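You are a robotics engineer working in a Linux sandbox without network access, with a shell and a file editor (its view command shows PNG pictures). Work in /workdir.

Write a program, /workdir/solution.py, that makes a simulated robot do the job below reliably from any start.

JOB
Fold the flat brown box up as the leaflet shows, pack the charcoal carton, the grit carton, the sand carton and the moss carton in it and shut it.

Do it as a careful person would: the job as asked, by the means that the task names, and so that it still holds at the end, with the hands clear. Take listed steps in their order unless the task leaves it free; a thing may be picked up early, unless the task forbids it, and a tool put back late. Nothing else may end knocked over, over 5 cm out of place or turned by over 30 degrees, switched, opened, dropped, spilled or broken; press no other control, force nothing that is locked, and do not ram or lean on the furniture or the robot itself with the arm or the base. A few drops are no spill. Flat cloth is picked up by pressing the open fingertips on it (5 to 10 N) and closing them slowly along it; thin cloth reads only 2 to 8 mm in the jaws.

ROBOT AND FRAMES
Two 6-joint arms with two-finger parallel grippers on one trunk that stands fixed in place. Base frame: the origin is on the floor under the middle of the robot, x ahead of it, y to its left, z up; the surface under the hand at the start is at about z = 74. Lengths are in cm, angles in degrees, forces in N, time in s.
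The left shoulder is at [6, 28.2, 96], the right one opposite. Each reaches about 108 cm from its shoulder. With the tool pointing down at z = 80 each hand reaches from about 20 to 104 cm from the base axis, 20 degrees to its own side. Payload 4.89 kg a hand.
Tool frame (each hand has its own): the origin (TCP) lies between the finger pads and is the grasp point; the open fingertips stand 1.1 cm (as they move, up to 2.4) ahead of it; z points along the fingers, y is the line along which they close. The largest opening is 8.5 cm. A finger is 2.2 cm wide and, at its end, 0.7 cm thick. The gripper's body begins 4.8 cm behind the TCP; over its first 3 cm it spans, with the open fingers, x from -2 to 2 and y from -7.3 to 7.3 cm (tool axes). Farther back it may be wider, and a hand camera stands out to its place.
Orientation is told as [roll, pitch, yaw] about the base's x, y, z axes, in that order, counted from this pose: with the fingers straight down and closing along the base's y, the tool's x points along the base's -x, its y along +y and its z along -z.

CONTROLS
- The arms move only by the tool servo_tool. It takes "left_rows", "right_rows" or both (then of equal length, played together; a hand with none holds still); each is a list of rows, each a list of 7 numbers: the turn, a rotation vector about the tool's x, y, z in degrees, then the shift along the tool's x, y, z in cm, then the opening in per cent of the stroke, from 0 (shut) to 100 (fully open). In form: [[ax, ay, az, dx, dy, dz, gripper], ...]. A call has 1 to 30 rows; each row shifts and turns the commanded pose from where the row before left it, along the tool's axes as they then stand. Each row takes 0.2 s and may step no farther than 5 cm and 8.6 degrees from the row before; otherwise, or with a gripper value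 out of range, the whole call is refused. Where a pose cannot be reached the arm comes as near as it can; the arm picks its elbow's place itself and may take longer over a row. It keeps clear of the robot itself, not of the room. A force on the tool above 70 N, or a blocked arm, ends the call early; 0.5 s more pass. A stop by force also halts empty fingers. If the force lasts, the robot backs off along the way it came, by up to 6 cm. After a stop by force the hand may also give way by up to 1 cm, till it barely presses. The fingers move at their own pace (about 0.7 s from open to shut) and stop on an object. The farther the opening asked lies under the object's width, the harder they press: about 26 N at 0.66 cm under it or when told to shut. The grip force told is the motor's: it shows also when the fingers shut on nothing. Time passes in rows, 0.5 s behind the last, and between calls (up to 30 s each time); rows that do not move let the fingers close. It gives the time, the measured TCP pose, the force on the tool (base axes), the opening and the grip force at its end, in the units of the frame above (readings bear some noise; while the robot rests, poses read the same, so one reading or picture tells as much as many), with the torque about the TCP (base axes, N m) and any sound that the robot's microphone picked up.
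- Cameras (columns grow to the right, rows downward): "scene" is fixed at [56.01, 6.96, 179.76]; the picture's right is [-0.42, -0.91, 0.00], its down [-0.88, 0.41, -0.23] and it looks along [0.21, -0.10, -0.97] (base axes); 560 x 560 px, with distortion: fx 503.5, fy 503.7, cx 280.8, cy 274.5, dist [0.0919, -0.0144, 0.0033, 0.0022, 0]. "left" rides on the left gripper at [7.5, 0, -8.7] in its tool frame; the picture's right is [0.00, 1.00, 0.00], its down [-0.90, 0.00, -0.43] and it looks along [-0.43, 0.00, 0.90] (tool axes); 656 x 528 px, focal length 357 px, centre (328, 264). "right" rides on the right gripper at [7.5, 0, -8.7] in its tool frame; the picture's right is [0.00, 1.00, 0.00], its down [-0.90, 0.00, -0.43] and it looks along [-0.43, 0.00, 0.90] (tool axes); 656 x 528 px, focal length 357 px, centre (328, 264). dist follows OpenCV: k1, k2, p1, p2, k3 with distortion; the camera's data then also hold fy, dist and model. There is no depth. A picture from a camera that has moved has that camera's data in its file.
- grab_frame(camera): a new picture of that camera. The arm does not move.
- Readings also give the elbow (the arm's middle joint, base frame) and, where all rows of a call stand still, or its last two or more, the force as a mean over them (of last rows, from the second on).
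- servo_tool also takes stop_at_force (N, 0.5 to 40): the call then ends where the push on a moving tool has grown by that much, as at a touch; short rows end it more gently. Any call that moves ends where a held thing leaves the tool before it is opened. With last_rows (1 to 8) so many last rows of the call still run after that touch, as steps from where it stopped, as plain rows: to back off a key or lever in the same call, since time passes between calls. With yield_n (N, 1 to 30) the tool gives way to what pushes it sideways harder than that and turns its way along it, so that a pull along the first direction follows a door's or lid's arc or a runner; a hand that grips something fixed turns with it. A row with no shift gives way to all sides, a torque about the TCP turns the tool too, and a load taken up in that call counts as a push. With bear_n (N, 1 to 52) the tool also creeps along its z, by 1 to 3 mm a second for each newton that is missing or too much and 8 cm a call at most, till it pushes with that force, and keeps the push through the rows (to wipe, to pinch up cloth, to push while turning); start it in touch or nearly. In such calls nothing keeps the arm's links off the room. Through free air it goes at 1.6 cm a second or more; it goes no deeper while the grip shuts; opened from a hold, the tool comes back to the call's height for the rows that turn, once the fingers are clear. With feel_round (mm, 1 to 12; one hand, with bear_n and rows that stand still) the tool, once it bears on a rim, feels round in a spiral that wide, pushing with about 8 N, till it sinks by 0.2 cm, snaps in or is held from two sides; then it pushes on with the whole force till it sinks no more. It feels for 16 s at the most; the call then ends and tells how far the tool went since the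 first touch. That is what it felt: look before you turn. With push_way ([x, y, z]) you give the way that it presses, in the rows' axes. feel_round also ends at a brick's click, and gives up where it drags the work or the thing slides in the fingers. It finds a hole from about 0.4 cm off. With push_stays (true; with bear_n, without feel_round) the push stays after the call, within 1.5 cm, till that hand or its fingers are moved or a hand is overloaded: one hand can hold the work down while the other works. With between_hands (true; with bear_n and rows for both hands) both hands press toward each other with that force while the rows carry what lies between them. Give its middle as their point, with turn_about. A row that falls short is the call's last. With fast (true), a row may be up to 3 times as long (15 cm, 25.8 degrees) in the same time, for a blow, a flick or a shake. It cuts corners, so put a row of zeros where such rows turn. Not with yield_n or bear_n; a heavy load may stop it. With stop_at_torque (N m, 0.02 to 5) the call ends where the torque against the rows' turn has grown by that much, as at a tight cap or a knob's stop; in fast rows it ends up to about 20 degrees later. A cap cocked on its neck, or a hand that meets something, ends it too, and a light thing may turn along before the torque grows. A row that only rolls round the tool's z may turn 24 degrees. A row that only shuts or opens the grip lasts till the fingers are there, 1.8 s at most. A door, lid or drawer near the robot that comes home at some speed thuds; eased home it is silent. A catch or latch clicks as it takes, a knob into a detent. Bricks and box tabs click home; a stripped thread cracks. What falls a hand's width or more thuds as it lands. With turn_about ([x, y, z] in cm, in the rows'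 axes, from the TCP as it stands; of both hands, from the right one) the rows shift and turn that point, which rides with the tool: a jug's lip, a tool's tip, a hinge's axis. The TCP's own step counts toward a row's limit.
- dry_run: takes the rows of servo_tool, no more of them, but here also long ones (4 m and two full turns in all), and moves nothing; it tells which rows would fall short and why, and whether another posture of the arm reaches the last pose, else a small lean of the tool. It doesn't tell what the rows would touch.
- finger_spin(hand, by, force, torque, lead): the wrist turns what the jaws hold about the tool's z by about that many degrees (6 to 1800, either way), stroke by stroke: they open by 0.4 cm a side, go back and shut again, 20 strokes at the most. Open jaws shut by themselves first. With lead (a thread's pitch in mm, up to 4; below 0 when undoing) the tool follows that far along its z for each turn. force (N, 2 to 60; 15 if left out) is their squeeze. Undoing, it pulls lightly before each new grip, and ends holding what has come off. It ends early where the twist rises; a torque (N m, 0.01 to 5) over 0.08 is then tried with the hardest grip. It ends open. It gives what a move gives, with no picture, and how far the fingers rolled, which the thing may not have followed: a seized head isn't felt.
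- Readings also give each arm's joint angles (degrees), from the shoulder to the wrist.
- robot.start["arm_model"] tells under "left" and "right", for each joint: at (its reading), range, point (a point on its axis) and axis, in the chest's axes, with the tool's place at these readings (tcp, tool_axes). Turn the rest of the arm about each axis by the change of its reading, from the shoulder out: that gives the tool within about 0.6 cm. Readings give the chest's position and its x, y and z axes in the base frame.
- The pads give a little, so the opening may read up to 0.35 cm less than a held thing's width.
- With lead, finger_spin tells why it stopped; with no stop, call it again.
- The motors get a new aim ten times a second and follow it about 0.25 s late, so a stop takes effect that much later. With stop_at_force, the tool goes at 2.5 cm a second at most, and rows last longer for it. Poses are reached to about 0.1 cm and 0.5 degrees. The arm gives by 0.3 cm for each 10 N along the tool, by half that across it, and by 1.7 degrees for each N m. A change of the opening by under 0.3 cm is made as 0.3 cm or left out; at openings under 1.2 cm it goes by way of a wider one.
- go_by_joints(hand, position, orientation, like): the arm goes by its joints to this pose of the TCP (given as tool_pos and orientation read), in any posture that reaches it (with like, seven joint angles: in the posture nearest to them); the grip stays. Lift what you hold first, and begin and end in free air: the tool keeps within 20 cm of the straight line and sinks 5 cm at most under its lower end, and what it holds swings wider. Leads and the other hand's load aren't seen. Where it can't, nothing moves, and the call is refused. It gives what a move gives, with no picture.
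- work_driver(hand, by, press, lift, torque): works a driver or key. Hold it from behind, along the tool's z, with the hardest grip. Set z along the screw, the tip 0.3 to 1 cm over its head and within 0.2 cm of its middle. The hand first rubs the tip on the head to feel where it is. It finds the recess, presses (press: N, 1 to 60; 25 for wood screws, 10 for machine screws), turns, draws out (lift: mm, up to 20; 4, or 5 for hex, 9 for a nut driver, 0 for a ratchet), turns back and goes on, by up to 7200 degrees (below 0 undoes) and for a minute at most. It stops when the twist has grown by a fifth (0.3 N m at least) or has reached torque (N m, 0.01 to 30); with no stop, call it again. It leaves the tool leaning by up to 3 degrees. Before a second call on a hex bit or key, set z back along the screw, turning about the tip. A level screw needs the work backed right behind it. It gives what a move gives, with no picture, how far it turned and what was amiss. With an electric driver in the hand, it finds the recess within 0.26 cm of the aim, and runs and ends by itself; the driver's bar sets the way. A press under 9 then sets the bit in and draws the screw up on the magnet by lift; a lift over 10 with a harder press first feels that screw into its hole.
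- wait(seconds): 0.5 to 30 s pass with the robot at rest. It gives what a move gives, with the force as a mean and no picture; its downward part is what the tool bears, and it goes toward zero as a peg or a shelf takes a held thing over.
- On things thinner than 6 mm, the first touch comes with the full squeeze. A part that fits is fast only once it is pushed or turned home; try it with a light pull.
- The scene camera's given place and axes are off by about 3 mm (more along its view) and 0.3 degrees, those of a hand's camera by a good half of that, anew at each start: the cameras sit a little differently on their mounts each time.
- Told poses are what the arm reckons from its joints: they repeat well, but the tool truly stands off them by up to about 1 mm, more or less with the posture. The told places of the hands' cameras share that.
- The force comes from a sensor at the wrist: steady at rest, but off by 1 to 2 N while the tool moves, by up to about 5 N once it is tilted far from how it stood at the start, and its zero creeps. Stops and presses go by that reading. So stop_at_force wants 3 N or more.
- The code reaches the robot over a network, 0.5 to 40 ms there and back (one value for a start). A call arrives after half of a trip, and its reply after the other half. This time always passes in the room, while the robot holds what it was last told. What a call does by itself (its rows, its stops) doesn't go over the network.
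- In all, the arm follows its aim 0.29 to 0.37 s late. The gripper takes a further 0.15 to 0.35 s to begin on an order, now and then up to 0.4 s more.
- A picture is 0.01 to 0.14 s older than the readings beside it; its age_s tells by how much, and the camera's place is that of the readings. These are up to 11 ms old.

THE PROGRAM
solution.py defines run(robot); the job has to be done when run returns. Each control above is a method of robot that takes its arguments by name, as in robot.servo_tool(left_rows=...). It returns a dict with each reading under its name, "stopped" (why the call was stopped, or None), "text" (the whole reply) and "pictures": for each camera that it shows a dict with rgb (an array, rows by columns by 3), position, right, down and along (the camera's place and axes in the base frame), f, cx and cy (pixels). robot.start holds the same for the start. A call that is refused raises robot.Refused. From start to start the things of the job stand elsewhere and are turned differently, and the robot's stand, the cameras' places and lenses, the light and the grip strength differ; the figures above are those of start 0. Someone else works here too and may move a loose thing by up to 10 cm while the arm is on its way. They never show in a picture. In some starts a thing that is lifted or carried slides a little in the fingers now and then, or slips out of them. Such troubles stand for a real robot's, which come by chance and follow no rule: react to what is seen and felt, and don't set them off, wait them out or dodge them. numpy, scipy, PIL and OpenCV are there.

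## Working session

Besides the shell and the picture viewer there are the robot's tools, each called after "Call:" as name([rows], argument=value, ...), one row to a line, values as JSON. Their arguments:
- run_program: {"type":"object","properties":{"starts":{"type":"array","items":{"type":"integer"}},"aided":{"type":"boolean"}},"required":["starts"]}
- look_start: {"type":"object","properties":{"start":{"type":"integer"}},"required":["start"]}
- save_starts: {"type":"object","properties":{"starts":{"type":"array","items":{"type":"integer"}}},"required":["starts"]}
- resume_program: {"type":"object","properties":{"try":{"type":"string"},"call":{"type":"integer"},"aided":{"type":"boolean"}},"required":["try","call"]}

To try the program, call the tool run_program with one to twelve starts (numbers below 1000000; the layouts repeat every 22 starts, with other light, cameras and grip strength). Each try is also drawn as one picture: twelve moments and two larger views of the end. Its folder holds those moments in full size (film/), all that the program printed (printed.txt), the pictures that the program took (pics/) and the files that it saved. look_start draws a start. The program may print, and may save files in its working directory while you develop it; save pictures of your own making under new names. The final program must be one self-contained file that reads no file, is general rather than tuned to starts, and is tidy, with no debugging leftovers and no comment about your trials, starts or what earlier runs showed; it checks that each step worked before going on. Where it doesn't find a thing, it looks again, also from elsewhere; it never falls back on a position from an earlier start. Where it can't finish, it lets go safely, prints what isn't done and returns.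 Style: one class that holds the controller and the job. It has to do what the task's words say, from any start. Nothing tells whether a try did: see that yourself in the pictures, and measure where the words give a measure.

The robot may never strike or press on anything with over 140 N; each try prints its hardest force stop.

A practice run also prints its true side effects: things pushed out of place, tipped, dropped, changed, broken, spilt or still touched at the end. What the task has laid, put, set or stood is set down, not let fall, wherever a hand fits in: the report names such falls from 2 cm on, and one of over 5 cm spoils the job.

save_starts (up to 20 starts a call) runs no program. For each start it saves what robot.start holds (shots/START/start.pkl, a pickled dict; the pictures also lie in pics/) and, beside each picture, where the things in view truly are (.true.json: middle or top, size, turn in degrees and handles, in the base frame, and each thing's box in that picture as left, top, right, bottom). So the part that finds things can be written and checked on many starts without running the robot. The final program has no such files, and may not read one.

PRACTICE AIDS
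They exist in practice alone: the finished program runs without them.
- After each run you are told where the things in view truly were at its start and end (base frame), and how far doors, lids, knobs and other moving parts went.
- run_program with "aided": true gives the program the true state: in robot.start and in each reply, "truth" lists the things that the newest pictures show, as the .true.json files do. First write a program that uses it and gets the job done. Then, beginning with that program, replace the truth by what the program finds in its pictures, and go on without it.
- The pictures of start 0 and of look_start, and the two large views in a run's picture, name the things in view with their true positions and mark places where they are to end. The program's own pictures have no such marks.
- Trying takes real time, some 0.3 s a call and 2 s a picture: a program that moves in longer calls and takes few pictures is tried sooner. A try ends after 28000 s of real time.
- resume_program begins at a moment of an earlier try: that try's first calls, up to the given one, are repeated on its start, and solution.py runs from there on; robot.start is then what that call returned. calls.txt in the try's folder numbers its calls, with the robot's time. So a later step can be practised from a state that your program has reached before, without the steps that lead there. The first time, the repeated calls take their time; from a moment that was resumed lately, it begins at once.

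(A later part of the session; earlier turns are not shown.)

```bash
cd /workdir/dev && ls -la && cat mk.sh && wc -l p?.py && cat p1.py p3.py
```

```text
total 15440
drwxr-xr-x 3 agent agent    4096 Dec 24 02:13 .
drwxr-xr-x 8 agent agent    4096 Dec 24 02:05 ..
-rw-r--r-- 1 agent agent 1344203 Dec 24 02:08 a.png
-rw-r--r-- 1 agent agent     230 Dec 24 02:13 allmock.sh
-rw-r--r-- 1 agent agent 2947911 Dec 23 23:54 b.png
-rw-r--r-- 1 agent agent    1369 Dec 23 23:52 common.py
-rw-r--r-- 1 agent agent    1158 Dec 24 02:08 data.py
-rw-r--r-- 1 agent agent    2340 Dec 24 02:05 dbg.py
-rw-r--r-- 1 agent agent     433 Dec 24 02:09 ed.py
-rw-r--r-- 1 agent agent    1915 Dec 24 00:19 kin.py
-rwxr-xr-x 1 agent agent     212 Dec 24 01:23 last.sh
-rw-r--r-- 1 agent agent 1140099 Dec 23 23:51 leaf.png
-rw-r--r-- 1 agent agent 1319585 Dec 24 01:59 m0.png
-rw-r--r-- 1 agent agent 3080424 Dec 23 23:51 m1.png
-rw-r--r-- 1 agent agent 2847652 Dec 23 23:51 m2.png
-rw-r--r-- 1 agent agent 1886659 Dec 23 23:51 m3.png
-rwxr-xr-x 1 agent agent     188 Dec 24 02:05 mk.sh
-rw-r--r-- 1 agent agent    4822 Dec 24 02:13 mock.py
-rw-r--r-- 1 agent agent     604 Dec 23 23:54 mont.py
drwxr-xr-x 2 agent agent    4096 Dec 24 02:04 old
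-rw-r--r-- 1 agent agent    4405 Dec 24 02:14 p1.py
-rw-r--r-- 1 agent agent   14669 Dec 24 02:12 p2.py
-rw-r--r-- 1 agent agent    7305 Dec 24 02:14 p3.py
-rw-r--r-- 1 agent agent    3317 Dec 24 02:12 p4.py
-rw-r--r-- 1 agent agent    8662 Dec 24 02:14 p5.py
-rw-r--r-- 1 agent agent   11214 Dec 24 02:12 p6.py
-rw-r--r-- 1 agent agent    3223 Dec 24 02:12 p7.py
-rw-r--r-- 1 agent agent 1080005 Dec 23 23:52 r.png
-rw-r--r-- 1 agent agent     618 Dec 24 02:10 t.py
-rw-r--r-- 1 agent agent     565 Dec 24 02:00 tab.py
-rw-r--r-- 1 agent agent    1126 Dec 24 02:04 vt.py
-rw-r--r-- 1 agent agent     437 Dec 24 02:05 x1.py
-rw-r--r-- 1 agent agent     559 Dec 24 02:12 x2.py
#!/bin/bash
cd /workdir/dev; cat p1.py p3.py p2.py p4.py $(ls p[5-9].py 2>/dev/null) > ../solution.py; [ -n "$1" ] && cat dbg.py $1 >> ../solution.py; python3 -m py_compile ../solution.py
  109 p1.py
  239 p2.py
  139 p3.py
   55 p4.py
  149 p5.py
  196 p6.py
   65 p7.py
  952 total
"""Fold the flat brown box as its leaflet shows, pack the four cartons in it and shut it.

Places on the box are given in the box frame: the origin lies on the table under the middle of
the box's floor, u points away from the robot, v from the lid to the front wall and z up.
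Lengths are in cm, angles in degrees and forces in N.
"""
from itertools import product

import cv2
import numpy as np
from scipy.optimize import linear_sum_assignment
from scipy.spatial.transform import Rotation

TABLE = 74.0
UP = np.array([0.0, 0.0, 1.0])
FRONT, BACK = (0, 1), (0, -1)
HANDS = ("left", "right")
CAMERAS = ("left", "right", "scene")
TOOL_DOWN = np.diag([-1.0, 1.0, -1.0])
STROKE = 8.5
STAY = [(None, None, None)]
SHOULDER = {"left": (6.0, 42.0, 96.0), "right": (6.0, -42.0, 96.0)}
# Balls round a hand's camera, finger links, body and wrist: (middle in the tool frame, radius).
HAND_PARTS = [((8, 0, -9.7), 2.5), ((0, 5.5, -7), 2), ((0, -5.5, -7), 2), ((0, 0, -14), 4.3), ((0, 0, -25), 4.5)]

# The top view that pictures are resampled to: rows run along x, columns along y.
CELL = 0.25
GRID = np.stack(np.meshgrid(np.arange(50, 112, CELL), np.arange(-78, 52, CELL), indexing="ij"), -1)

CARTON = np.array([6.2, 4.4, 2.1])
# Each carton's colour as (blueness, greenness), and its place in the box, in packing order.
CARTON_COLOUR = {"charcoal": (0.05, 0.0), "grit": (0.9, 0.05), "sand": (-1.2, 0.55), "moss": (0.0, 0.5)}
CARTON_SLOT = {"charcoal": (3.3, -3.8), "grit": (-3.3, -3.8), "sand": (3.3, 3.3), "moss": (-3.3, 3.3)}

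# Each panel: the panel it hangs on, the way it points when flat, and its corners as
# (distance that way, place along the crease). The first corner lies on the crease.
CARD = 0.3
SIDE = [(8.65, -8.35), (13.95, -8.35), (13.95, 8.35), (8.65, 8.35)]
EAR = np.array([(8.35, 8.95), (14.2, 8.95), (14.2, 12.75), (12.25, 13.8), (8.35, 13.8)])
WALL = [(8.65, -8.7), (13.95, -8.7), (13.95, 8.7), (8.65, 8.7)]
WING = [(8.25, -14.6), (11.2, -16.4), (12.7, -19.7), (12.7, -27.9), (8.25, -29.5)]
PANELS = {
    "floor": (None, FRONT, [(-8.65, -8.65), (8.65, -8.65), (8.65, 8.65), (-8.65, 8.65)]),
    "near side": ("floor", (-1, 0), SIDE),
    "far side": ("floor", (1, 0), SIDE),
    "near back ear": ("near side", BACK, EAR * (1, -1)),
    "far back ear": ("far side", BACK, EAR),
    "near front ear": ("near side", FRONT, EAR * (1, -1)),
    "far front ear": ("far side", FRONT, EAR),
    "front wall": ("floor", FRONT, WALL),
    "wall top": ("front wall", FRONT, [(13.95, -8.4), (14.65, -8.3), (14.65, 8.3), (13.95, 8.4)]),
    "inner wall": ("wall top", FRONT, [(14.65, -8.3), (19.7, -8.1), (19.7, 8.1), (14.65, 8.3)]),
    "back wall": ("floor", BACK, WALL),
    "lid": ("back wall", BACK, [(13.95, -8.25), (30.25, -8.25), (30.25, 8.25), (13.95, 8.25)]),
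    "near wing": ("lid", (-1, 0), WING),
    "far wing": ("lid", (1, 0), WING),
    "flap": ("lid", BACK, [(30.25, -7.7), (34.75, -6.5), (34.75, 6.5), (30.25, 7.7)]),
}
COVER = ("back wall", "lid", "near wing", "far wing", "flap")
TRAY = tuple(name for name in PANELS if name not in COVER)


def vec(x, y, z=0.0):
    return np.array([x, y, z], float)


def sin(angle):
    return np.sin(np.radians(angle))


def cos(angle):
    return np.cos(np.radians(angle))


def wrap(angle, period=360):
    return (angle + period / 2) % period - period / 2


def turn(axis, angle):
    return Rotation.from_rotvec(np.asarray(axis, float) * angle, degrees=True).as_matrix()


def tool(yaw, lean=0, toward=FRONT):
    """Axes of a tool that points down, is turned by yaw and leans its body toward a direction."""
    return turn((-toward[1], toward[0], 0), lean) @ turn(UP, yaw) @ TOOL_DOWN


def placed(points, place):
    """Points of a thing that stands on the table at place = (x, y, yaw), in the base frame."""
    return np.asarray(points, float) @ turn(UP, place[2]).T + (place[0], place[1], TABLE)


def apart(a, b):
    """The distance between two places on the table."""
    return np.hypot(a[0] - b[0], a[1] - b[1])


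def block(u, v, z=(0.0,)):
    return np.array([(a, b, c) for a in u for b in v for c in z], float)


CARTON_SOLID = block((-0.5, 0.5), (-0.5, 0.5), (0, 1)) * CARTON
# Where the fingers work round the front of the flat blank, in the box frame.
FINGER_ROOM = [block((-18, 18), (-10, 16.5)), block((-9.5, 9.5), (0, 21)), block((-3, 3), (0, 24))]


class BoxPacker:
    """The arms' controller, the eyes and the job."""

    def __init__(self, robot):
        self.robot = robot
        self.reading = robot.start
        self.aim = {hand: self.pose(hand) for hand in HANDS}
        self.opening = {hand: float(np.clip(self.width(hand), 0, STROKE)) for hand in HANDS}
        self.pressing = set()
        self.mount_error = {camera: np.zeros(6) for camera in CAMERAS}
        self.box = np.array([80.0, -10.0, 0.0])
        self.creases = {}
        self.landmarks = tuple(PANELS)
        self.clicks = 0
        self.cartons = {}
        self.packed = []
        self.mat_near = self.mat_left = self.bench = None

    # ------------------------------------------------------------------ moving

    def pose(self, hand):
        axes = Rotation.from_euler("xyz", self.reading[hand + "_orientation"], degrees=True).as_matrix()
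        return np.array(self.reading[hand + "_tool_pos"], float), axes @ TOOL_DOWN

    def width(self, hand):
        return self.reading[hand + "_width"]

    def force(self, hand):
        """The force on a tool, in the box's axes."""
        return turn(UP, -self.box[2]) @ self.reading[hand + "_force"]

    @staticmethod
    def tip_length(opening):
        return np.interp(opening, [1.7, 3.4, 4.7, 6.0, 7.2, 8.5], [2.38, 2.3, 2.13, 1.88, 1.52, 1.06])

    def tip(self, hand):
        """The middle of a hand's fingertips, in the box frame."""
        position, axes = self.pose(hand)
        return self.to_box(position + axes[:, 2] * self.tip_length(self.width(hand)))

    def to_box(self, point):
        return (point - vec(*self.box[:2], TABLE)) @ turn(UP, self.box[2])

    def at(self, point, axes, opening=0.0, facing=None, thick=0.66):
        """The waypoint that puts the fingertips at a point of the box frame.

        With facing, they just touch the plane through the point that faces that way.
        """
        point = vec(*point)
        if facing is not None:
            point = point + vec(*facing) * (abs(axes.T @ vec(*facing)) @ (1.1, thick, 0))
        return placed(point - axes[:, 2] * self.tip_length(opening), self.box), turn(UP, self.box[2]) @ axes, opening

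    def over(self, hand, goal, height=10):
        """Waypoints that go up till the fingertips are at that height, across, and down to the goal."""
        here, there = (self.within_reach(hand, vec(*position[:2], max(position[2], TABLE + 2.4 + height)), axes)
                       for position, axes in (self.aim[hand], goal[:2]))
        return [(here, None, None), (there, *goal[1:]), goal]

    def within_reach(self, hand, position, axes):
        """A position in free air, drawn toward the shoulder as far as the arm needs it to be."""
        inward = vec(*SHOULDER[hand][:2], position[2]) - position
        return position + inward / np.linalg.norm(inward) * 1.2 * max(0, 1.5 - self.spare_reach(hand, position, axes))

    def rows(self, hand, waypoints, step):
        """Rows through (position, axes, opening) waypoints; None keeps a part as it was."""
        (position, axes), opening, rows = self.aim[hand], self.opening[hand], []
        for goal in waypoints:
            target, target_axes, opening = (old if new is None else new for old, new in zip((position, axes, opening), goal))
            spin = Rotation.from_matrix(axes.T @ target_axes).as_rotvec(degrees=True)
            count = max(1, int(np.ceil(max(np.linalg.norm(target - position) / step, np.linalg.norm(spin) / 8.4))))
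            shift = (target - position) / count
            for _ in range(count):
                row = [*map(float, spin / count), *map(float, axes.T @ shift), float(100 * opening / STROKE)]
                position, axes = position + shift, axes @ turn(spin, 1 / count)
                rows.append((row, position, axes, opening))
        return rows

    def move(self, step=4.5, left=None, right=None, **options):
        """Take one hand or both through waypoints. Tells whether they went all the way."""
        plan = {hand: self.rows(hand, way, step) for hand, way in zip(HANDS, (left, right)) if way}
        length = max(map(len, plan.values()))
        for rows in plan.values():
            rows += [([0.0] * 6 + rows[-1][0][6:], *rows[-1][1:])] * (length - len(rows))
        for first in range(0, length, 30):
            part = {hand: rows[first:first + 30] for hand, rows in plan.items()}
            self.reading = self.robot.servo_tool(
                **{hand + "_rows": [row[0] for row in rows] for hand, rows in part.items()}, **options)
            self.clicks += sum(line.count("click") for line in self.reading["text"].splitlines() if "heard" in line)
            arrived = not self.reading["stopped"]
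            for hand, rows in part.items():
                _, position, axes, self.opening[hand] = rows[-1]
                give = 0.8 + 0.06 * np.linalg.norm(self.force(hand))
                short = np.linalg.norm(self.pose(hand)[0] - position) > give
                self.aim[hand] = self.pose(hand) if short or self.reading["stopped"] else (position, axes)
                arrived = arrived and not short
            if not arrived:
                return False
        return True

    def go(self, hand, waypoints, step=4.5, **options):
        """Take a hand through waypoints on which nothing should stop it."""
        if not self.move(step, **{hand: waypoints}, **options):
            raise RuntimeError(f"the {hand} hand was held up ({self.reading['stopped'] or 'out of reach'})")

    def go_both(self, left, right, step=4.5):
        if not self.move(step, left, right):
            raise RuntimeError(f"the hands were held up ({self.reading['stopped'] or 'out of reach'})")

    def press(self, hand, spot, axes):
        """Pin the card to the table with the shut fingertips, and keep it so."""
        self.go(hand, [self.at((*spot, 0.6), axes, facing=UP)])
        self.move(**{hand: STAY * 5}, bear_n=35, push_stays=True, push_way=list(map(float, self.aim[hand][1].T @ -UP)))
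        self.aim[hand] = self.pose(hand)
        self.pressing.add(hand)
        if self.force(hand)[2] < 20:
            raise RuntimeError(f"the {hand} hand got no hold on the card")

    def release(self, hand):
        """End a press. The arm has given under it, so it first has to unbend."""
        if hand in self.pressing:
            self.pressing.remove(hand)
            position = self.aim[hand][0]
            self.aim[hand] = (position - 1.8 * UP, self.aim[hand][1])
            self.move(**{hand: [(position + rise * UP, None, None) for rise in (-1, 0, 2)] + STAY})
            self.aim[hand] = self.pose(hand)

    @staticmethod
    def forearm_end(hand, position, axes):
        """Where an arm's forearm ends for a pose of its tool."""
        wrist = position - 24.25 * axes[:, 2]
        x, y = wrist[:2] - SHOULDER[hand][:2]
        offset = 13.7 * np.sign(SHOULDER[hand][1])
        pan = np.degrees(np.arctan2(y, x) + np.arcsin(offset / np.hypot(x, y)))
        aside = vec(-sin(pan), cos(pan))
        link = np.cross(axes[:, 2], aside)
        return wrist - 10 * link / np.linalg.norm(link) + offset * aside

    def spare_reach(self, hand, position, axes):
        """How much farther an arm could stretch than it has to for a pose of its tool."""
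        return 81.7 - np.linalg.norm(self.forearm_end(hand, position, axes) - SHOULDER[hand])
```

```bash
cd /workdir/dev && cat p2.py p4.py
```

```text
    # ------------------------------------------------------------------ seeing

    def look(self, *cameras):
        pictures = [self.analyse(self.robot.grab_frame(camera=c)["pictures"][c], c) for c in cameras]
        return [self.remount(p, self.mount_error[p["camera"]]) for p in pictures]

    @staticmethod
    def remount(picture, error):
        """The picture with its camera shifted along, and turned about, the camera's own axes."""
        axes = np.array([picture["right"], picture["down"], picture["along"]], float)
        right, down, along = axes @ turn(error[3:] @ axes, 1).T
        return dict(picture, position=picture["position"] + error[:3] @ axes, right=right, down=down, along=along)

    def analyse(self, picture, camera):
        """Add to a picture what each pixel's colour says: card or mat, and carton or not."""
        rgb = cv2.GaussianBlur(np.asarray(picture["rgb"], np.float32), (0, 0), 0.7) + 4
        red, green, blue = np.moveaxis(np.log(rgb), -1, 0)
        blueness, greenness, bright = blue - red, green - (red + blue) / 2, rgb.max(-1)
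        clear = np.ones(bright.shape, np.float32)
        if camera in HANDS:
            rows, columns = np.indices(bright.shape)
            below = (rows - picture["cy"]) / picture["f"] - 0.18 + 0.043 * self.tip_length(self.width(camera))
            aside = abs(columns - picture["cx"]) / picture["f"] - self.width(camera) / 28 + 0.02
            clear[(below > 0.45) | ((below > 0) & (aside > 0) & (aside < 0.16 + 1.6 * below))] = 0
        mat = (blueness > 0.1) & (blueness < 0.7) & (abs(greenness - 0.06) < 0.15) & (bright > 40) & (clear > 0)
        mat_blueness = np.median(blueness[mat]) if mat.any() else 0.35
        mat_bright = np.percentile(bright[mat], 85) if mat.any() else 170
        cool = blueness > -0.22
        carton = ((greenness > 0.3) | (blueness > mat_blueness + 0.24) | cool & (blueness < 0.5 * mat_blueness)
                  | cool & (bright > 1.15 * mat_bright) | cool & (blueness < 0.85 * mat_blueness) & (bright < 0.4 * mat_bright))
        carton = cv2.morphologyEx(carton.astype(np.float32), cv2.MORPH_OPEN, np.ones((3, 3), np.uint8))
        warmth = np.clip(-(blueness + 0.08) / 0.4, -1, 1) * (greenness < 0.3) * (bright > 24)
        return dict(picture, camera=camera, smooth=rgb, clear=clear, warmth=(warmth * clear).astype(np.float32),
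                    mat=mat * (1 - carton), carton=(2 * carton - 1) * clear, colour=np.dstack([blueness, greenness]))

    @staticmethod
    def project(picture, points):
        """Pixels and depths of points of the base frame."""
        axes = np.array([picture["right"], picture["down"], picture["along"]], float)
        x, y, depth = np.moveaxis((points - np.asarray(picture["position"], float)) @ axes.T, -1, 0)
        x, y = x / np.maximum(depth, 0.5), y / np.maximum(depth, 0.5)
        if picture.get("dist") is not None:
            k1, k2, p1, p2, k3 = picture["dist"]
            r = np.minimum(x * x + y * y, 1.5)
            k = 1 + k1 * r + k2 * r ** 2 + k3 * r ** 3
            x, y = x * k + 2 * p1 * x * y + p2 * (r + 2 * x * x), y * k + 2 * p2 * x * y + p1 * (r + 2 * y * y)
        pixels = np.stack([picture["cx"] + picture["f"] * x, picture["cy"] + picture.get("fy", picture["f"]) * y], -1)
        return pixels.astype(np.float32), depth

    @staticmethod
    def sample(layer, pixels):
        pixels = pixels.astype(np.float32)
        return cv2.remap(layer, pixels[..., 0], pixels[..., 1], cv2.INTER_LINEAR)

    def top_view(self, picture, layer, height=0.0):
        points = np.dstack([GRID, np.full(GRID.shape[:2], TABLE + height)])
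        return self.sample(picture[layer], self.project(picture, points)[0])

    @staticmethod
    def footprint(solids):
        """The cells of the top view that convex solids cover."""
        cover = np.zeros(GRID.shape[:2], np.uint8)
        for solid in solids:
            corners = np.round((solid[:, :2] - GRID[0, 0]) / CELL).astype(np.int32)
            cv2.fillConvexPoly(cover, cv2.convexHull(corners[:, ::-1].copy()), 1)
        return cover

    def outline(self, picture, solids):
        """Points along the outline that convex solids show in a picture, and its outward normals."""
        cover = np.zeros(picture["clear"].shape, np.uint8)
        points, normals = [np.zeros((0, 3))], [np.zeros((0, 2))]
        for solid in solids:
            pixels, depth = self.project(picture, solid)
            if depth.min() < 2:
                return points[0], normals[0]
            hull = cv2.convexHull(pixels, returnPoints=False)[:, 0]
            cv2.fillConvexPoly(cover, np.round(pixels[hull]).astype(np.int32), 1)
            for a, b in zip(hull, np.roll(hull, -1)):
                count = int(np.linalg.norm(solid[b] - solid[a]) / 0.45)
                along = pixels[b] - pixels[a]
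                if count > 2 and np.linalg.norm(along) > 5:
                    points.append(np.linspace(solid[a], solid[b], count + 1)[1:-1])
                    normals.append(np.tile((along[1], -along[0]) / np.linalg.norm(along), (count - 1, 1)))
        points, normals = np.vstack(points), np.vstack(normals)
        if not len(points):
            return points, normals
        beside = (self.project(picture, points)[0] + 2.5 * normals)[None]
        keep = (self.sample(cover, beside)[0] == 0) & (self.sample(picture["clear"], beside)[0] > 0.9)
        return points[keep], normals[keep]

    def edges(self, picture, layer, solids, reach):
        """Where the layer falls from positive to negative within reach of the solids' outline.

        Gives the points that have such an edge, their normals, the edges' offsets in pixels, and
        how many points of the outline are in view.
        """
        points, normals = self.outline(picture, solids)
        if not len(points):
            return points, normals, np.zeros(0), 0
        pixels, depth = self.project(picture, points)
        span = int(np.clip(reach * picture["f"] / np.median(depth), 2, 30))
        steps = np.arange(-span - 4, span + 4.1, 0.5)
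        profile = self.sample(picture[layer], pixels[:, None] + steps[:, None] * normals[:, None])
        windows = np.lib.stride_tricks.sliding_window_view(profile, 17, axis=1)
        inside, outside = windows[..., :6].mean(-1), windows[..., -6:].mean(-1)
        fall = windows[..., 4:8].mean(-1) - windows[..., 9:13].mean(-1)
        score = fall * (inside > 0.35) * (outside < -0.55) * (1 - 0.3 * abs(steps[8:-8]) / span)
        offset, found = steps[8:-8][score.argmax(1)], score.max(1) > 0.4
        across = offset[:, None] + np.arange(-3, 3.1, 0.5)
        colours = self.sample(picture["smooth"], pixels[:, None] + across[..., None] * normals[:, None])
        colours -= 0.8 * colours.mean(-1, keepdims=True)
        slope = np.maximum(np.einsum("nkc,nc->nk", np.diff(colours, axis=1), colours[:, -1] - colours[:, 0]), 1e-3) ** 2
        offset = offset + slope @ np.arange(-2.75, 2.8, 0.5) / slope.sum(1)
        return points[found], normals[found], offset[found], len(points)

    def misfit(self, picture, layer, solids, place, reach):
        """How far a thing's outline lies off a picture's edges, point by point.

        Also gives how that changes with the thing's place and with the camera's, each point's
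        weight, and how many points of the outline are in view.
        """
        points, normals, offset, seen = self.edges(picture, layer, [placed(s, place) for s in solids], reach)
        pixels, depth = self.project(picture, points)
        scale = picture["f"] / depth
        axes = [picture["right"], picture["down"], picture["along"]]
        ways = [vec(1, 0), vec(0, 1), np.radians(np.cross(UP, points - vec(*place[:2])))]
        ways += [-axis for axis in axes] + [np.radians(np.cross(points - picture["position"], axis)) for axis in axes]
        slope = [((self.project(picture, points + 0.1 * way)[0] - pixels) * normals).sum(1) * 10 / scale for way in ways]
        return offset / scale, np.stack(slope, 1), np.minimum(scale / 9, 1) ** 3, seen

    @staticmethod
    def solve(miss, slope, weight, reach, stiffness):
        """The change that best removes the misses, with little heed to those that stand out."""
        change = np.zeros(len(stiffness))
        for tolerance in np.geomspace(reach, 0.15, 6):
            trust = weight / (1 + ((miss - slope @ change) / tolerance) ** 2) ** 2
            change = np.linalg.solve((slope.T * trust) @ slope + np.diag(stiffness), slope.T @ (trust * miss))
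        return change

    def fit(self, pictures, layer, solids, place, reaches):
        """Move a thing's place till its outline lies on the pictures' edges.

        Gives the place, the number of outline points that agree and their share of those in view.
        """
        place, agree, seen = np.array(place, float), 0, [0]
        for reach in reaches:
            *parts, seen = zip(*[self.misfit(p, layer, solids, place, reach) for p in pictures])
            miss, slope, weight = map(np.concatenate, parts)
            change = self.solve(miss, slope[:, :3], weight, reach, (0.02, 0.02, 1e-4))
            agree = int((abs(miss - slope[:, :3] @ change) < 0.3).sum())
            place += change
        return place, agree, agree / max(sum(seen), 1)

    def calibrate(self, pictures):
        """Work out how the cameras really sit on their mounts, from several views of the box at rest."""
        solids, parts = list(self.panels(self.creases).values()), []
        for picture in pictures:
            miss, slope, weight, _ = self.misfit(picture, "warmth", solids, self.box, 1.2)
            mounts = [slope[:, 3:] * (camera == picture["camera"]) for camera in CAMERAS]
            parts.append((miss, np.hstack([slope[:, :3], *mounts]), weight))
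        change = self.solve(*map(np.concatenate, zip(*parts)), 1.5, [1e-4] * 3 + [0.7] * 12 + [0.2] * 6)
        self.box = self.box + change[:3]
        for camera, error in zip(CAMERAS, change[3:].reshape(3, 6)):
            self.mount_error[camera] = self.mount_error[camera] + error

    @staticmethod
    def panels(angles):
        """The corners of each panel in the box frame, with the creases bent by these angles."""
        frames, solids = {None: (np.eye(3), np.zeros(3))}, {}
        for name, (parent, way, corners) in PANELS.items():
            out = vec(*way)
            crease = out * corners[0][0] + UP * CARD / 2
            bend = turn(np.cross(out, UP), angles.get(name, 0))
            axes, origin = frames[parent]
            axes, origin = frames[name] = axes @ bend, origin + axes @ (crease - bend @ crease)
            flat = [out * d + abs(np.cross(out, UP)) * s + UP * z for z in (0, CARD) for d, s in corners]
            solids[name] = np.array(flat) @ axes.T + origin
        return solids

    def search_box(self, pictures, solids, guess, yaws):
        """The place at which the box's shape covers the most card and has the most mat around it."""
        on_mat = GRID[..., 0] > self.mat_near + 0.5
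        views = [self.top_view(p, "warmth") for p in pictures]
        views = [(view * (abs(view) > 0.6) * on_mat)[::2, ::2].astype(np.float32) for view in views]
        anchor = np.round((guess[:2] - GRID[0, 0]) / CELL / 2).astype(int)
        best = (-np.inf, guess)
        for yaw in yaws:
            score = 0
            for picture, view in zip(pictures, views):
                eye = np.asarray(picture["position"], float)
                rays = [placed(s, (*guess[:2], yaw)) - eye for s in solids]
                shape = self.footprint([eye + r * (TABLE - eye[2]) / np.minimum(r[:, 2:], -3) for r in rays])[::2, ::2]
                kernel = 3.0 * shape - 2.0 * cv2.dilate(shape, np.ones((9, 9), np.uint8))
                score = score + cv2.filter2D(view, -1, kernel, anchor=(int(anchor[1]), int(anchor[0])),
                                             borderType=cv2.BORDER_CONSTANT)
            if score.max() > best[0]:
                best = (score.max(), np.array([*GRID[::2, ::2][np.unravel_index(score.argmax(), score.shape)], yaw]))
        return best[1]

    def measure_mat(self, pictures):
        """Find the mat's near and left edges. Tells whether enough of it is in view."""
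        mat = np.max([self.top_view(p, "mat") for p in pictures], 0) > 0.5
        mat = cv2.morphologyEx(mat.astype(np.uint8), cv2.MORPH_OPEN, np.ones((5, 5), np.uint8))
        _, labels, stats, _ = cv2.connectedComponentsWithStats(mat)
        mat = mat * (stats[labels, cv2.CC_STAT_AREA] * CELL ** 2 > 300)
        rows, columns = np.flatnonzero(mat.sum(1) * CELL > 15), np.flatnonzero(mat.sum(0) * CELL > 15)
        if not len(rows) or not len(columns):
            return False
        self.mat_near, self.mat_left = GRID[rows[0], 0, 0], GRID[0, columns[-1], 1]
        return True

    def fit_carton(self, picture, place):
        """A carton's exact place, its colour and the share of its outline that shows; None if none is there."""
        solid = CARTON_SOLID + UP * CARD * self.in_box(place)
        place, agree, share = self.fit([picture], "carton", [solid], place, (1.2, 0.7, 0.4))
        top = placed(block(np.linspace(-2.8, 2.8, 9), np.linspace(-1.9, 1.9, 7), (CARTON[2],)), place)
        pixels = self.project(picture, top)[0][None]
        colours = self.sample(picture["colour"], pixels)[self.sample(picture["carton"], pixels) > 0.5]
        return (place, np.median(colours, 0), share) if agree >= 18 and share > 0.55 and len(colours) > 25 else None

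    def spot_cartons(self, picture):
        """The carton-shaped things on the mat in one picture, as fit_carton gives them."""
        view = self.top_view(picture, "carton", CARTON[2] / 2)
        x, y = np.meshgrid(*[np.arange(-6.5, 6.6, CELL)] * 2, indexing="ij")
        yaws, scores = np.arange(-90, 90, 15), []
        for yaw in yaws:
            out = np.maximum(abs(x * cos(yaw) + y * sin(yaw)) - CARTON[0] / 2, abs(y * cos(yaw) - x * sin(yaw)) - CARTON[1] / 2)
            body, ring = out < 0, (out > 0.5) & (out < 1.5)
            scores.append(cv2.filter2D(view, -1, body / body.sum() - ring / ring.sum(), borderType=cv2.BORDER_CONSTANT))
        score = np.max(scores, 0) * (GRID[..., 0] > self.mat_near - 2) * (GRID[..., 1] < self.mat_left + 5)
        found = []
        for _ in range(7):
            cell = np.unravel_index(score.argmax(), score.shape)
            if score[cell] < 1.0:
                break
            found.append(self.fit_carton(picture, (*GRID[cell], yaws[np.argmax([s[cell] for s in scores])])))
            score[np.linalg.norm(GRID - GRID[cell], axis=-1) < 4] = 0
        return [carton for carton in found if carton]

    def survey(self, round_=0):
        """Pictures of the whole mat with both hands high above it, from other places in later rounds."""
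        x, left, right = [(74, 20, -24), (66, 32, -14), (76, 10, -26), (60, 22, -22)][round_ % 4]
        spots = [self.within_reach(hand, vec(x, self.box[1] + y, 114), tool(0)) for hand, y in zip(HANDS, (left, right))]
        self.go_both(*[self.over(hand, (spot, tool(0), STROKE), 14) + STAY for hand, spot in zip(HANDS, spots)])
        return self.look(*CAMERAS)

    def see_box(self, pictures, spread=10):
        """Update the box's place from pictures. Tells whether it was found."""
        solids = self.panels(self.creases)
        rough = self.search_box(pictures, solids.values(), self.box, self.box[2] + np.arange(-spread, spread + 1, 5))
        marks = [solids[name] for name in self.landmarks]
        fits = [self.fit(pictures, "warmth", marks, start, (2, 1, 0.5)) for start in (self.box, rough)]
        place, agree, _ = max(fits, key=lambda found: found[1])
        if agree >= 45:
            self.box = place
        return agree >= 45

    def see_cartons(self, pictures):
        """Update the places of the cartons that are not packed yet. Tells whether all were found."""
        groups = []
        for picture in pictures:
            for place, colour, share in self.spot_cartons(picture):
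                if all(apart(place, self.slot(name)) > 2.5 for name in self.packed):
                    group = next((g for g in groups if apart(g[0][0], place) < 2.5), None)
                    if group is None:
                        groups.append(group := [])
                    group.append((place, colour, share * (1 if picture["camera"] in HANDS else 0.6)))
        groups = [group for group in groups if sum(share for _, _, share in group) > 0.72]
        names = [name for name in CARTON_COLOUR if name not in self.packed]
        cost = np.array([[min(np.linalg.norm((colour - CARTON_COLOUR[name]) * (1, 2)) for _, colour, _ in group)
                          - 0.5 * sum(share for _, _, share in group) for group in groups] for name in names])
        self.cartons = {names[i]: max(groups[j], key=lambda sighting: sighting[2])[0]
                        for i, j in zip(*linear_sum_assignment(cost))}
        return len(self.cartons) == len(names)

    def find_things(self, first_round=0):
        """Find the box and every carton that is not packed yet. Gives the pictures that showed them."""
        for round_ in range(first_round, first_round + 5):
            pictures = self.survey(round_)
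            if self.mat_near is None and not self.measure_mat(pictures[:2]):
                continue
            if self.see_box(pictures, spread=15 if self.creases else 50) and self.see_cartons(pictures):
                return pictures
        raise RuntimeError("the box and the cartons were not all found")

    def get_bearings(self):
        """Find everything, then view the blank with the wrists turned both ways to true the cameras."""
        pictures = self.find_things()
        for yaw in (-40, 95):
            self.go_both(*[[(vec(71, self.box[1] + y, 101), tool(side * yaw), 0.0)] + STAY
                           for y, side in ((20, -1), (-20, 1))])
            pictures += self.look(*HANDS)
        self.calibrate(pictures)
```

```bash
cd /workdir/dev && cat p5.py p7.py
```

```text
    # ------------------------------------------------------------------ handling cartons

    def in_box(self, place):
        return bool(abs(self.to_box(vec(*place[:2]))[:2]).max() < 8.65)

    def slot(self, name):
        return np.array([*placed(vec(*CARTON_SLOT[name]), self.box)[:2], self.box[2] + 90])

    def room(self, solids):
        """Each cell's distance from the nearest of the solids."""
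        return cv2.distanceTransform(1 - self.footprint(solids), cv2.DIST_L2, 5) * CELL

    def grasp_position(self, place, axes, span):
        height = 0.7 + 1.1 * abs(axes[2, 0]) + CARD * self.in_box(place)
        return vec(*place[:2], TABLE + height) - axes[:, 2] * self.tip_length(span)

    def can_work(self, hand, place, axes, span):
        """Whether a hand reaches a carton so, with its wrist in range and off the things beside the mat."""
        position = self.grasp_position(place, axes, span)
        parts = [(position + axes @ point, radius) for point, radius in HAND_PARTS]
        parts.append((self.forearm_end(hand, position, axes) + vec(0, 2), 4.5))
        return (min(self.spare_reach(hand, position + rise * UP, axes) for rise in (0, 7)) > 1.2
                and axes[0, 0] < cos(24) * np.linalg.norm(axes[:2, 0])
                and all(z - r > TABLE + (18 if y + r > self.mat_left + 8.5 else 2.8) for (_, y, z), r in parts)
                and (hand == "left" or place[1] < self.box[1] + 18))

    def grasps(self, name):
        """The ways to take a carton, each as its cost and (hand, axes, span between the fingers)."""
        place = self.cartons[name]
        walls = [placed(s, self.box) for s in self.panels(self.creases).values() if s[:, 2].min() < 3 < s[:, 2].max()]
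        room = self.room(walls + [placed(CARTON_SOLID, p) for p in self.other_cartons(name)])
        options = []
        for hand, quarter, lean in product(HANDS, range(4), (0, 10, -10, 20, -20, 28, -28, 35, -35, 42, 48)):
            yaw, span = wrap(place[2] + 90 * quarter), CARTON[1 - quarter % 2]
            axes = tool(yaw, lean, (cos(yaw), sin(yaw)))
            if self.can_work(hand, place, axes, span):
                fingers = placed(block((-1.3, 0, 1.3), (-span / 2 - 1.7, span / 2 + 1.7)), (*place[:2], yaw))
                gap = self.sample(room, (fingers[None, :, 1::-1] - GRID[0, 0, ::-1]) / CELL).min()
                cost = abs(lean) + abs(yaw) / 20 + 25 * (quarter % 2) + 12 * (hand == "right") + 200 * max(0, 0.5 - gap)
                options.append((cost, (hand, axes, span)))
        if not options:
            raise RuntimeError(f"the {name} carton is out of reach")
        return sorted(options, key=lambda option: option[0])

    def other_cartons(self, name):
        return [p for other, p in self.cartons.items() if other != name] + [self.slot(other) for other in self.packed]

    def pick(self, name, hand, axes, span):
        """Check from close by that a carton is still there, and grip it. Tells whether it is held."""
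        place, opening = self.cartons[name], span + 1.8
        hover = self.grasp_position(place, axes, span) - 10 * axes[:, 2]
        self.go(hand, self.over(hand, (hover, axes, opening), 18) + STAY)
        seen = self.fit_carton(self.look(hand)[0], place)
        if seen is None or apart(seen[0], place) > 1.5:
            return False
        self.cartons[name] = seen[0]
        axes = turn(UP, seen[0][2] - place[2]) @ axes
        position = self.grasp_position(seen[0], axes, span)
        self.go(hand, [(position + (5.5 if self.in_box(place) else 2.5) * UP, axes, None)])
        if not self.move(**{hand: [(position, None, None)]}, step=0.5, stop_at_force=7):
            return False
        self.move(**{hand: [(None, None, span - 1.0)] + STAY})
        return abs(self.width(hand) - span + 0.1) < 0.4

    def carry(self, name, hand, span, goal):
        """Take the held carton to a place, no higher than it has to be, and set it down there."""
        start, axes = self.aim[hand]
        twist = goal[2] - self.cartons[name][2]
        end = self.grasp_position(goal, turn(UP, twist) @ axes, span)
        gate = end
        if self.in_box(goal) and not self.in_box(start):
            gate = end + (vec(0, 11) if hand == "left" else vec(8, 0))
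        track = np.vstack([np.linspace(start, gate, int(max(apart(start, gate) / 3, abs(twist) / 8)) + 2),
                           np.linspace(gate, end, 5)[1:]])
        twists = np.minimum(np.arange(len(track)) / (len(track) - 5), 1) * twist
        rises = np.interp(abs(self.to_box(track)[:, :2]).max(1), (14.5, 16), (7, 3.2))
        way = [(self.within_reach(hand, p + rise * UP, turn(UP, by) @ axes), turn(UP, by) @ axes, None)
               for p, rise, by in zip(track, rises, twists)]
        if self.move(**{hand: way}):
            self.move(**{hand: [(end - 0.15 * UP, None, None)]}, step=0.5, stop_at_force=4)

    def let_go(self, hand):
        self.move(**{hand: [(None, None, min(STROKE, max(self.opening[hand], self.width(hand) + 1.1)))] + STAY})
        self.go(hand, [(self.aim[hand][0] + 7 * UP, None, None)])

    def shift_carton(self, name, grasp, goal):
        hand, axes, span = grasp
        if hand == "right":
            self.go("left", [(self.aim["left"][0] + vec(0, 14), None, None)])
        if self.pick(name, hand, axes, span):
            self.carry(name, hand, span, goal)
        self.let_go(hand)

    def free_spot(self, name, grasp, keep_clear):
        """The nearest place on the mat for a carton that is clear of everything and within easy reach."""
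        hand, axes, span = grasp
        place = self.cartons[name]
        x, y = GRID[..., 0], GRID[..., 1]
        margin = np.minimum.reduce([self.room(keep_clear) - 5, x - self.mat_near - 3.5, self.mat_left - 1 - y,
                                    self.room([placed(CARTON_SOLID, p) for p in self.other_cartons(name)]) - 6])
        cost = np.hypot(x - place[0], y - place[1]) + 30 * np.maximum(-margin, 0)
        cost[np.hypot(x - SHOULDER[hand][0], y - SHOULDER[hand][1]) > 88] = np.inf
        for cell in np.argsort(cost, None)[:4000:10]:
            spot = np.array([x.flat[cell], y.flat[cell], place[2]])
            if margin.flat[cell] > -1.8 and self.can_work(hand, spot, axes, span):
                return spot
        raise RuntimeError(f"there is no room to put the {name} carton aside")

    def clear_bench(self):
        """Put aside the cartons that lie where the blank and the fingers are going."""
        for _ in range(10):
            blank = self.panels({}).values()
            swept = [placed(s, p) for p in np.linspace(self.box, self.bench, 12) for s in blank]
            swept += [placed(s, self.bench) for s in FINGER_ROOM]
            cover = self.footprint(swept)
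            in_way = [n for n, p in self.cartons.items() if (cover & self.footprint([placed(CARTON_SOLID, p)])).sum() > 12]
            if not in_way:
                return
            name = max(in_way, key=lambda n: self.cartons[n][1])
            _, grasp = self.grasps(name)[0]
            self.shift_carton(name, grasp, self.free_spot(name, grasp, swept))
            self.find_things()
        raise RuntimeError("the cartons could not be moved out of the blank's way")

    def plan_packing(self, name):
        """The grasp and the goal of a carton's next move: its place in the box, or a handier spot outside."""
        place, slot, options = self.cartons[name], self.slot(name), self.grasps(name)
        twist = wrap(slot[2] - place[2], 180)
        for (cost, (hand, axes, span)), by in product(options, (twist, wrap(twist + 180))):
            handy = cost < options[0][0] + 40 and span == CARTON[1] and axes[2, 2] < -cos(21)
            if handy and self.can_work(hand, slot, turn(UP, by) @ axes, span):
                return (hand, axes, span), np.array([*slot[:2], place[2] + by])
        return options[0][1], self.free_spot(name, options[0][1], [placed(block((-12, 12), (-35, 12)), self.box)])

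    def pack(self):
        """Lay the cartons in the box, two by two, and look after each move whether it lies right."""
        self.find_things()
        for name in CARTON_SLOT:
            for attempt in range(8):
                place, slot = self.cartons[name], self.slot(name)
                if apart(place, slot) < 0.9 and abs(wrap(slot[2] - place[2], 180)) < 12:
                    break
                self.shift_carton(name, *self.plan_packing(name))
                self.find_things(max(0, attempt - 1))
            else:
                raise RuntimeError(f"the {name} carton could not be laid in the box")
            self.packed.append(name)
            del self.cartons[name]

    def shut(self):
        """Swing the lid over with the right hand; the left backs the box and then tucks the flap in."""
        def on_end(angle, lean):
            axes = tool(90, lean, BACK)
            end = vec(0, -13.5, 2.3) + 16 * vec(0, -cos(angle), sin(angle))
            return self.at(end + axes @ (1.1, 0, 2), axes)

        def on_lid(angle):
            wall = np.interp(angle, (22, 106, 135, 160), (24, 30, 62, 88))
            crease, normal = vec(0, -8.65 - 5.3 * cos(wall), CARD / 2 + 5.3 * sin(wall)), vec(0, -sin(angle), -cos(angle))
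            point = crease + 12 * vec(0, -cos(angle), sin(angle)) + CARD / 2 * normal
            return self.at(point, tool(90, 30, BACK), facing=normal)

        def fence(v, z):
            return self.at((0, v, z), tool(-90, 45), 6.0, facing=FRONT)

        self.go_both(self.over("left", fence(10.5, 4.5)) + [fence(8.9, 4.5)],
                     self.over("right", self.at((0, -33, 6.4), tool(90)), 18))
        self.go("right", [on_end(*step) for step in ((22, 0), (32, 0), (42, 5), (52, 15), (62, 25))]
                + [on_lid(a) for a in (70, 85, 100)], step=2)
        self.go("right", [on_lid(a) for a in (112, 124, 136, 148, 161.5)], step=1)
        self.go("left", [fence(10.5, 4.5), fence(10.5, 7.5), fence(7.1, 6.9)], step=1)
        self.go("right", [on_lid(168.5)], step=0.5)
        self.go("left", [fence(12, 7.5)])
        self.go("right", [on_lid(a) for a in (175, 182)] + STAY * 25, step=0.5)
        self.go("right", [on_lid(165)], step=0.7)
        self.creases.update({"back wall": 90, "lid": 90})
        self.see_box(self.survey())

    # ------------------------------------------------------------------ the job

    def withdraw(self):
        """Leave whatever the hands hold or press where it is, and lift them clear."""
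        for hand in HANDS:
            self.release(hand)
            self.move(**{hand: [(None, None, min(STROKE, self.width(hand) + 1.2))] + STAY})
            self.move(**{hand: self.over(hand, self.aim[hand], 24)[:1]})

    def work(self):
        steps = [
            ("finding the box and the cartons", self.get_bearings),
            ("sliding the blank into reach", self.pull_blank),
            ("raising the sides", self.raise_sides),
            ("folding the ears in", self.fold_ears),
            ("raising the front wall", self.raise_front_wall),
            ("rolling the front wall over", self.roll_front_wall),
            ("making room for the lid", self.make_room_for_lid),
            ("locking the tabs", self.lock_tabs),
            ("raising the back wall", self.raise_back_wall),
            ("folding the wings and the flap in", self.fold_wings_and_flap),
            ("packing the cartons", self.pack),
            ("shutting the lid", self.shut),
        ]
        for number, (_, step) in enumerate(steps):
            try:
                step()
            except (RuntimeError, self.robot.Refused) as trouble:
                print(f"Stopped because {trouble}. Not done: {', '.join(name for name, _ in steps[number:])}.")
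                self.withdraw()
                return
        print("The box is folded, packed and shut.")


def run(robot):
    BoxPacker(robot).work()
```

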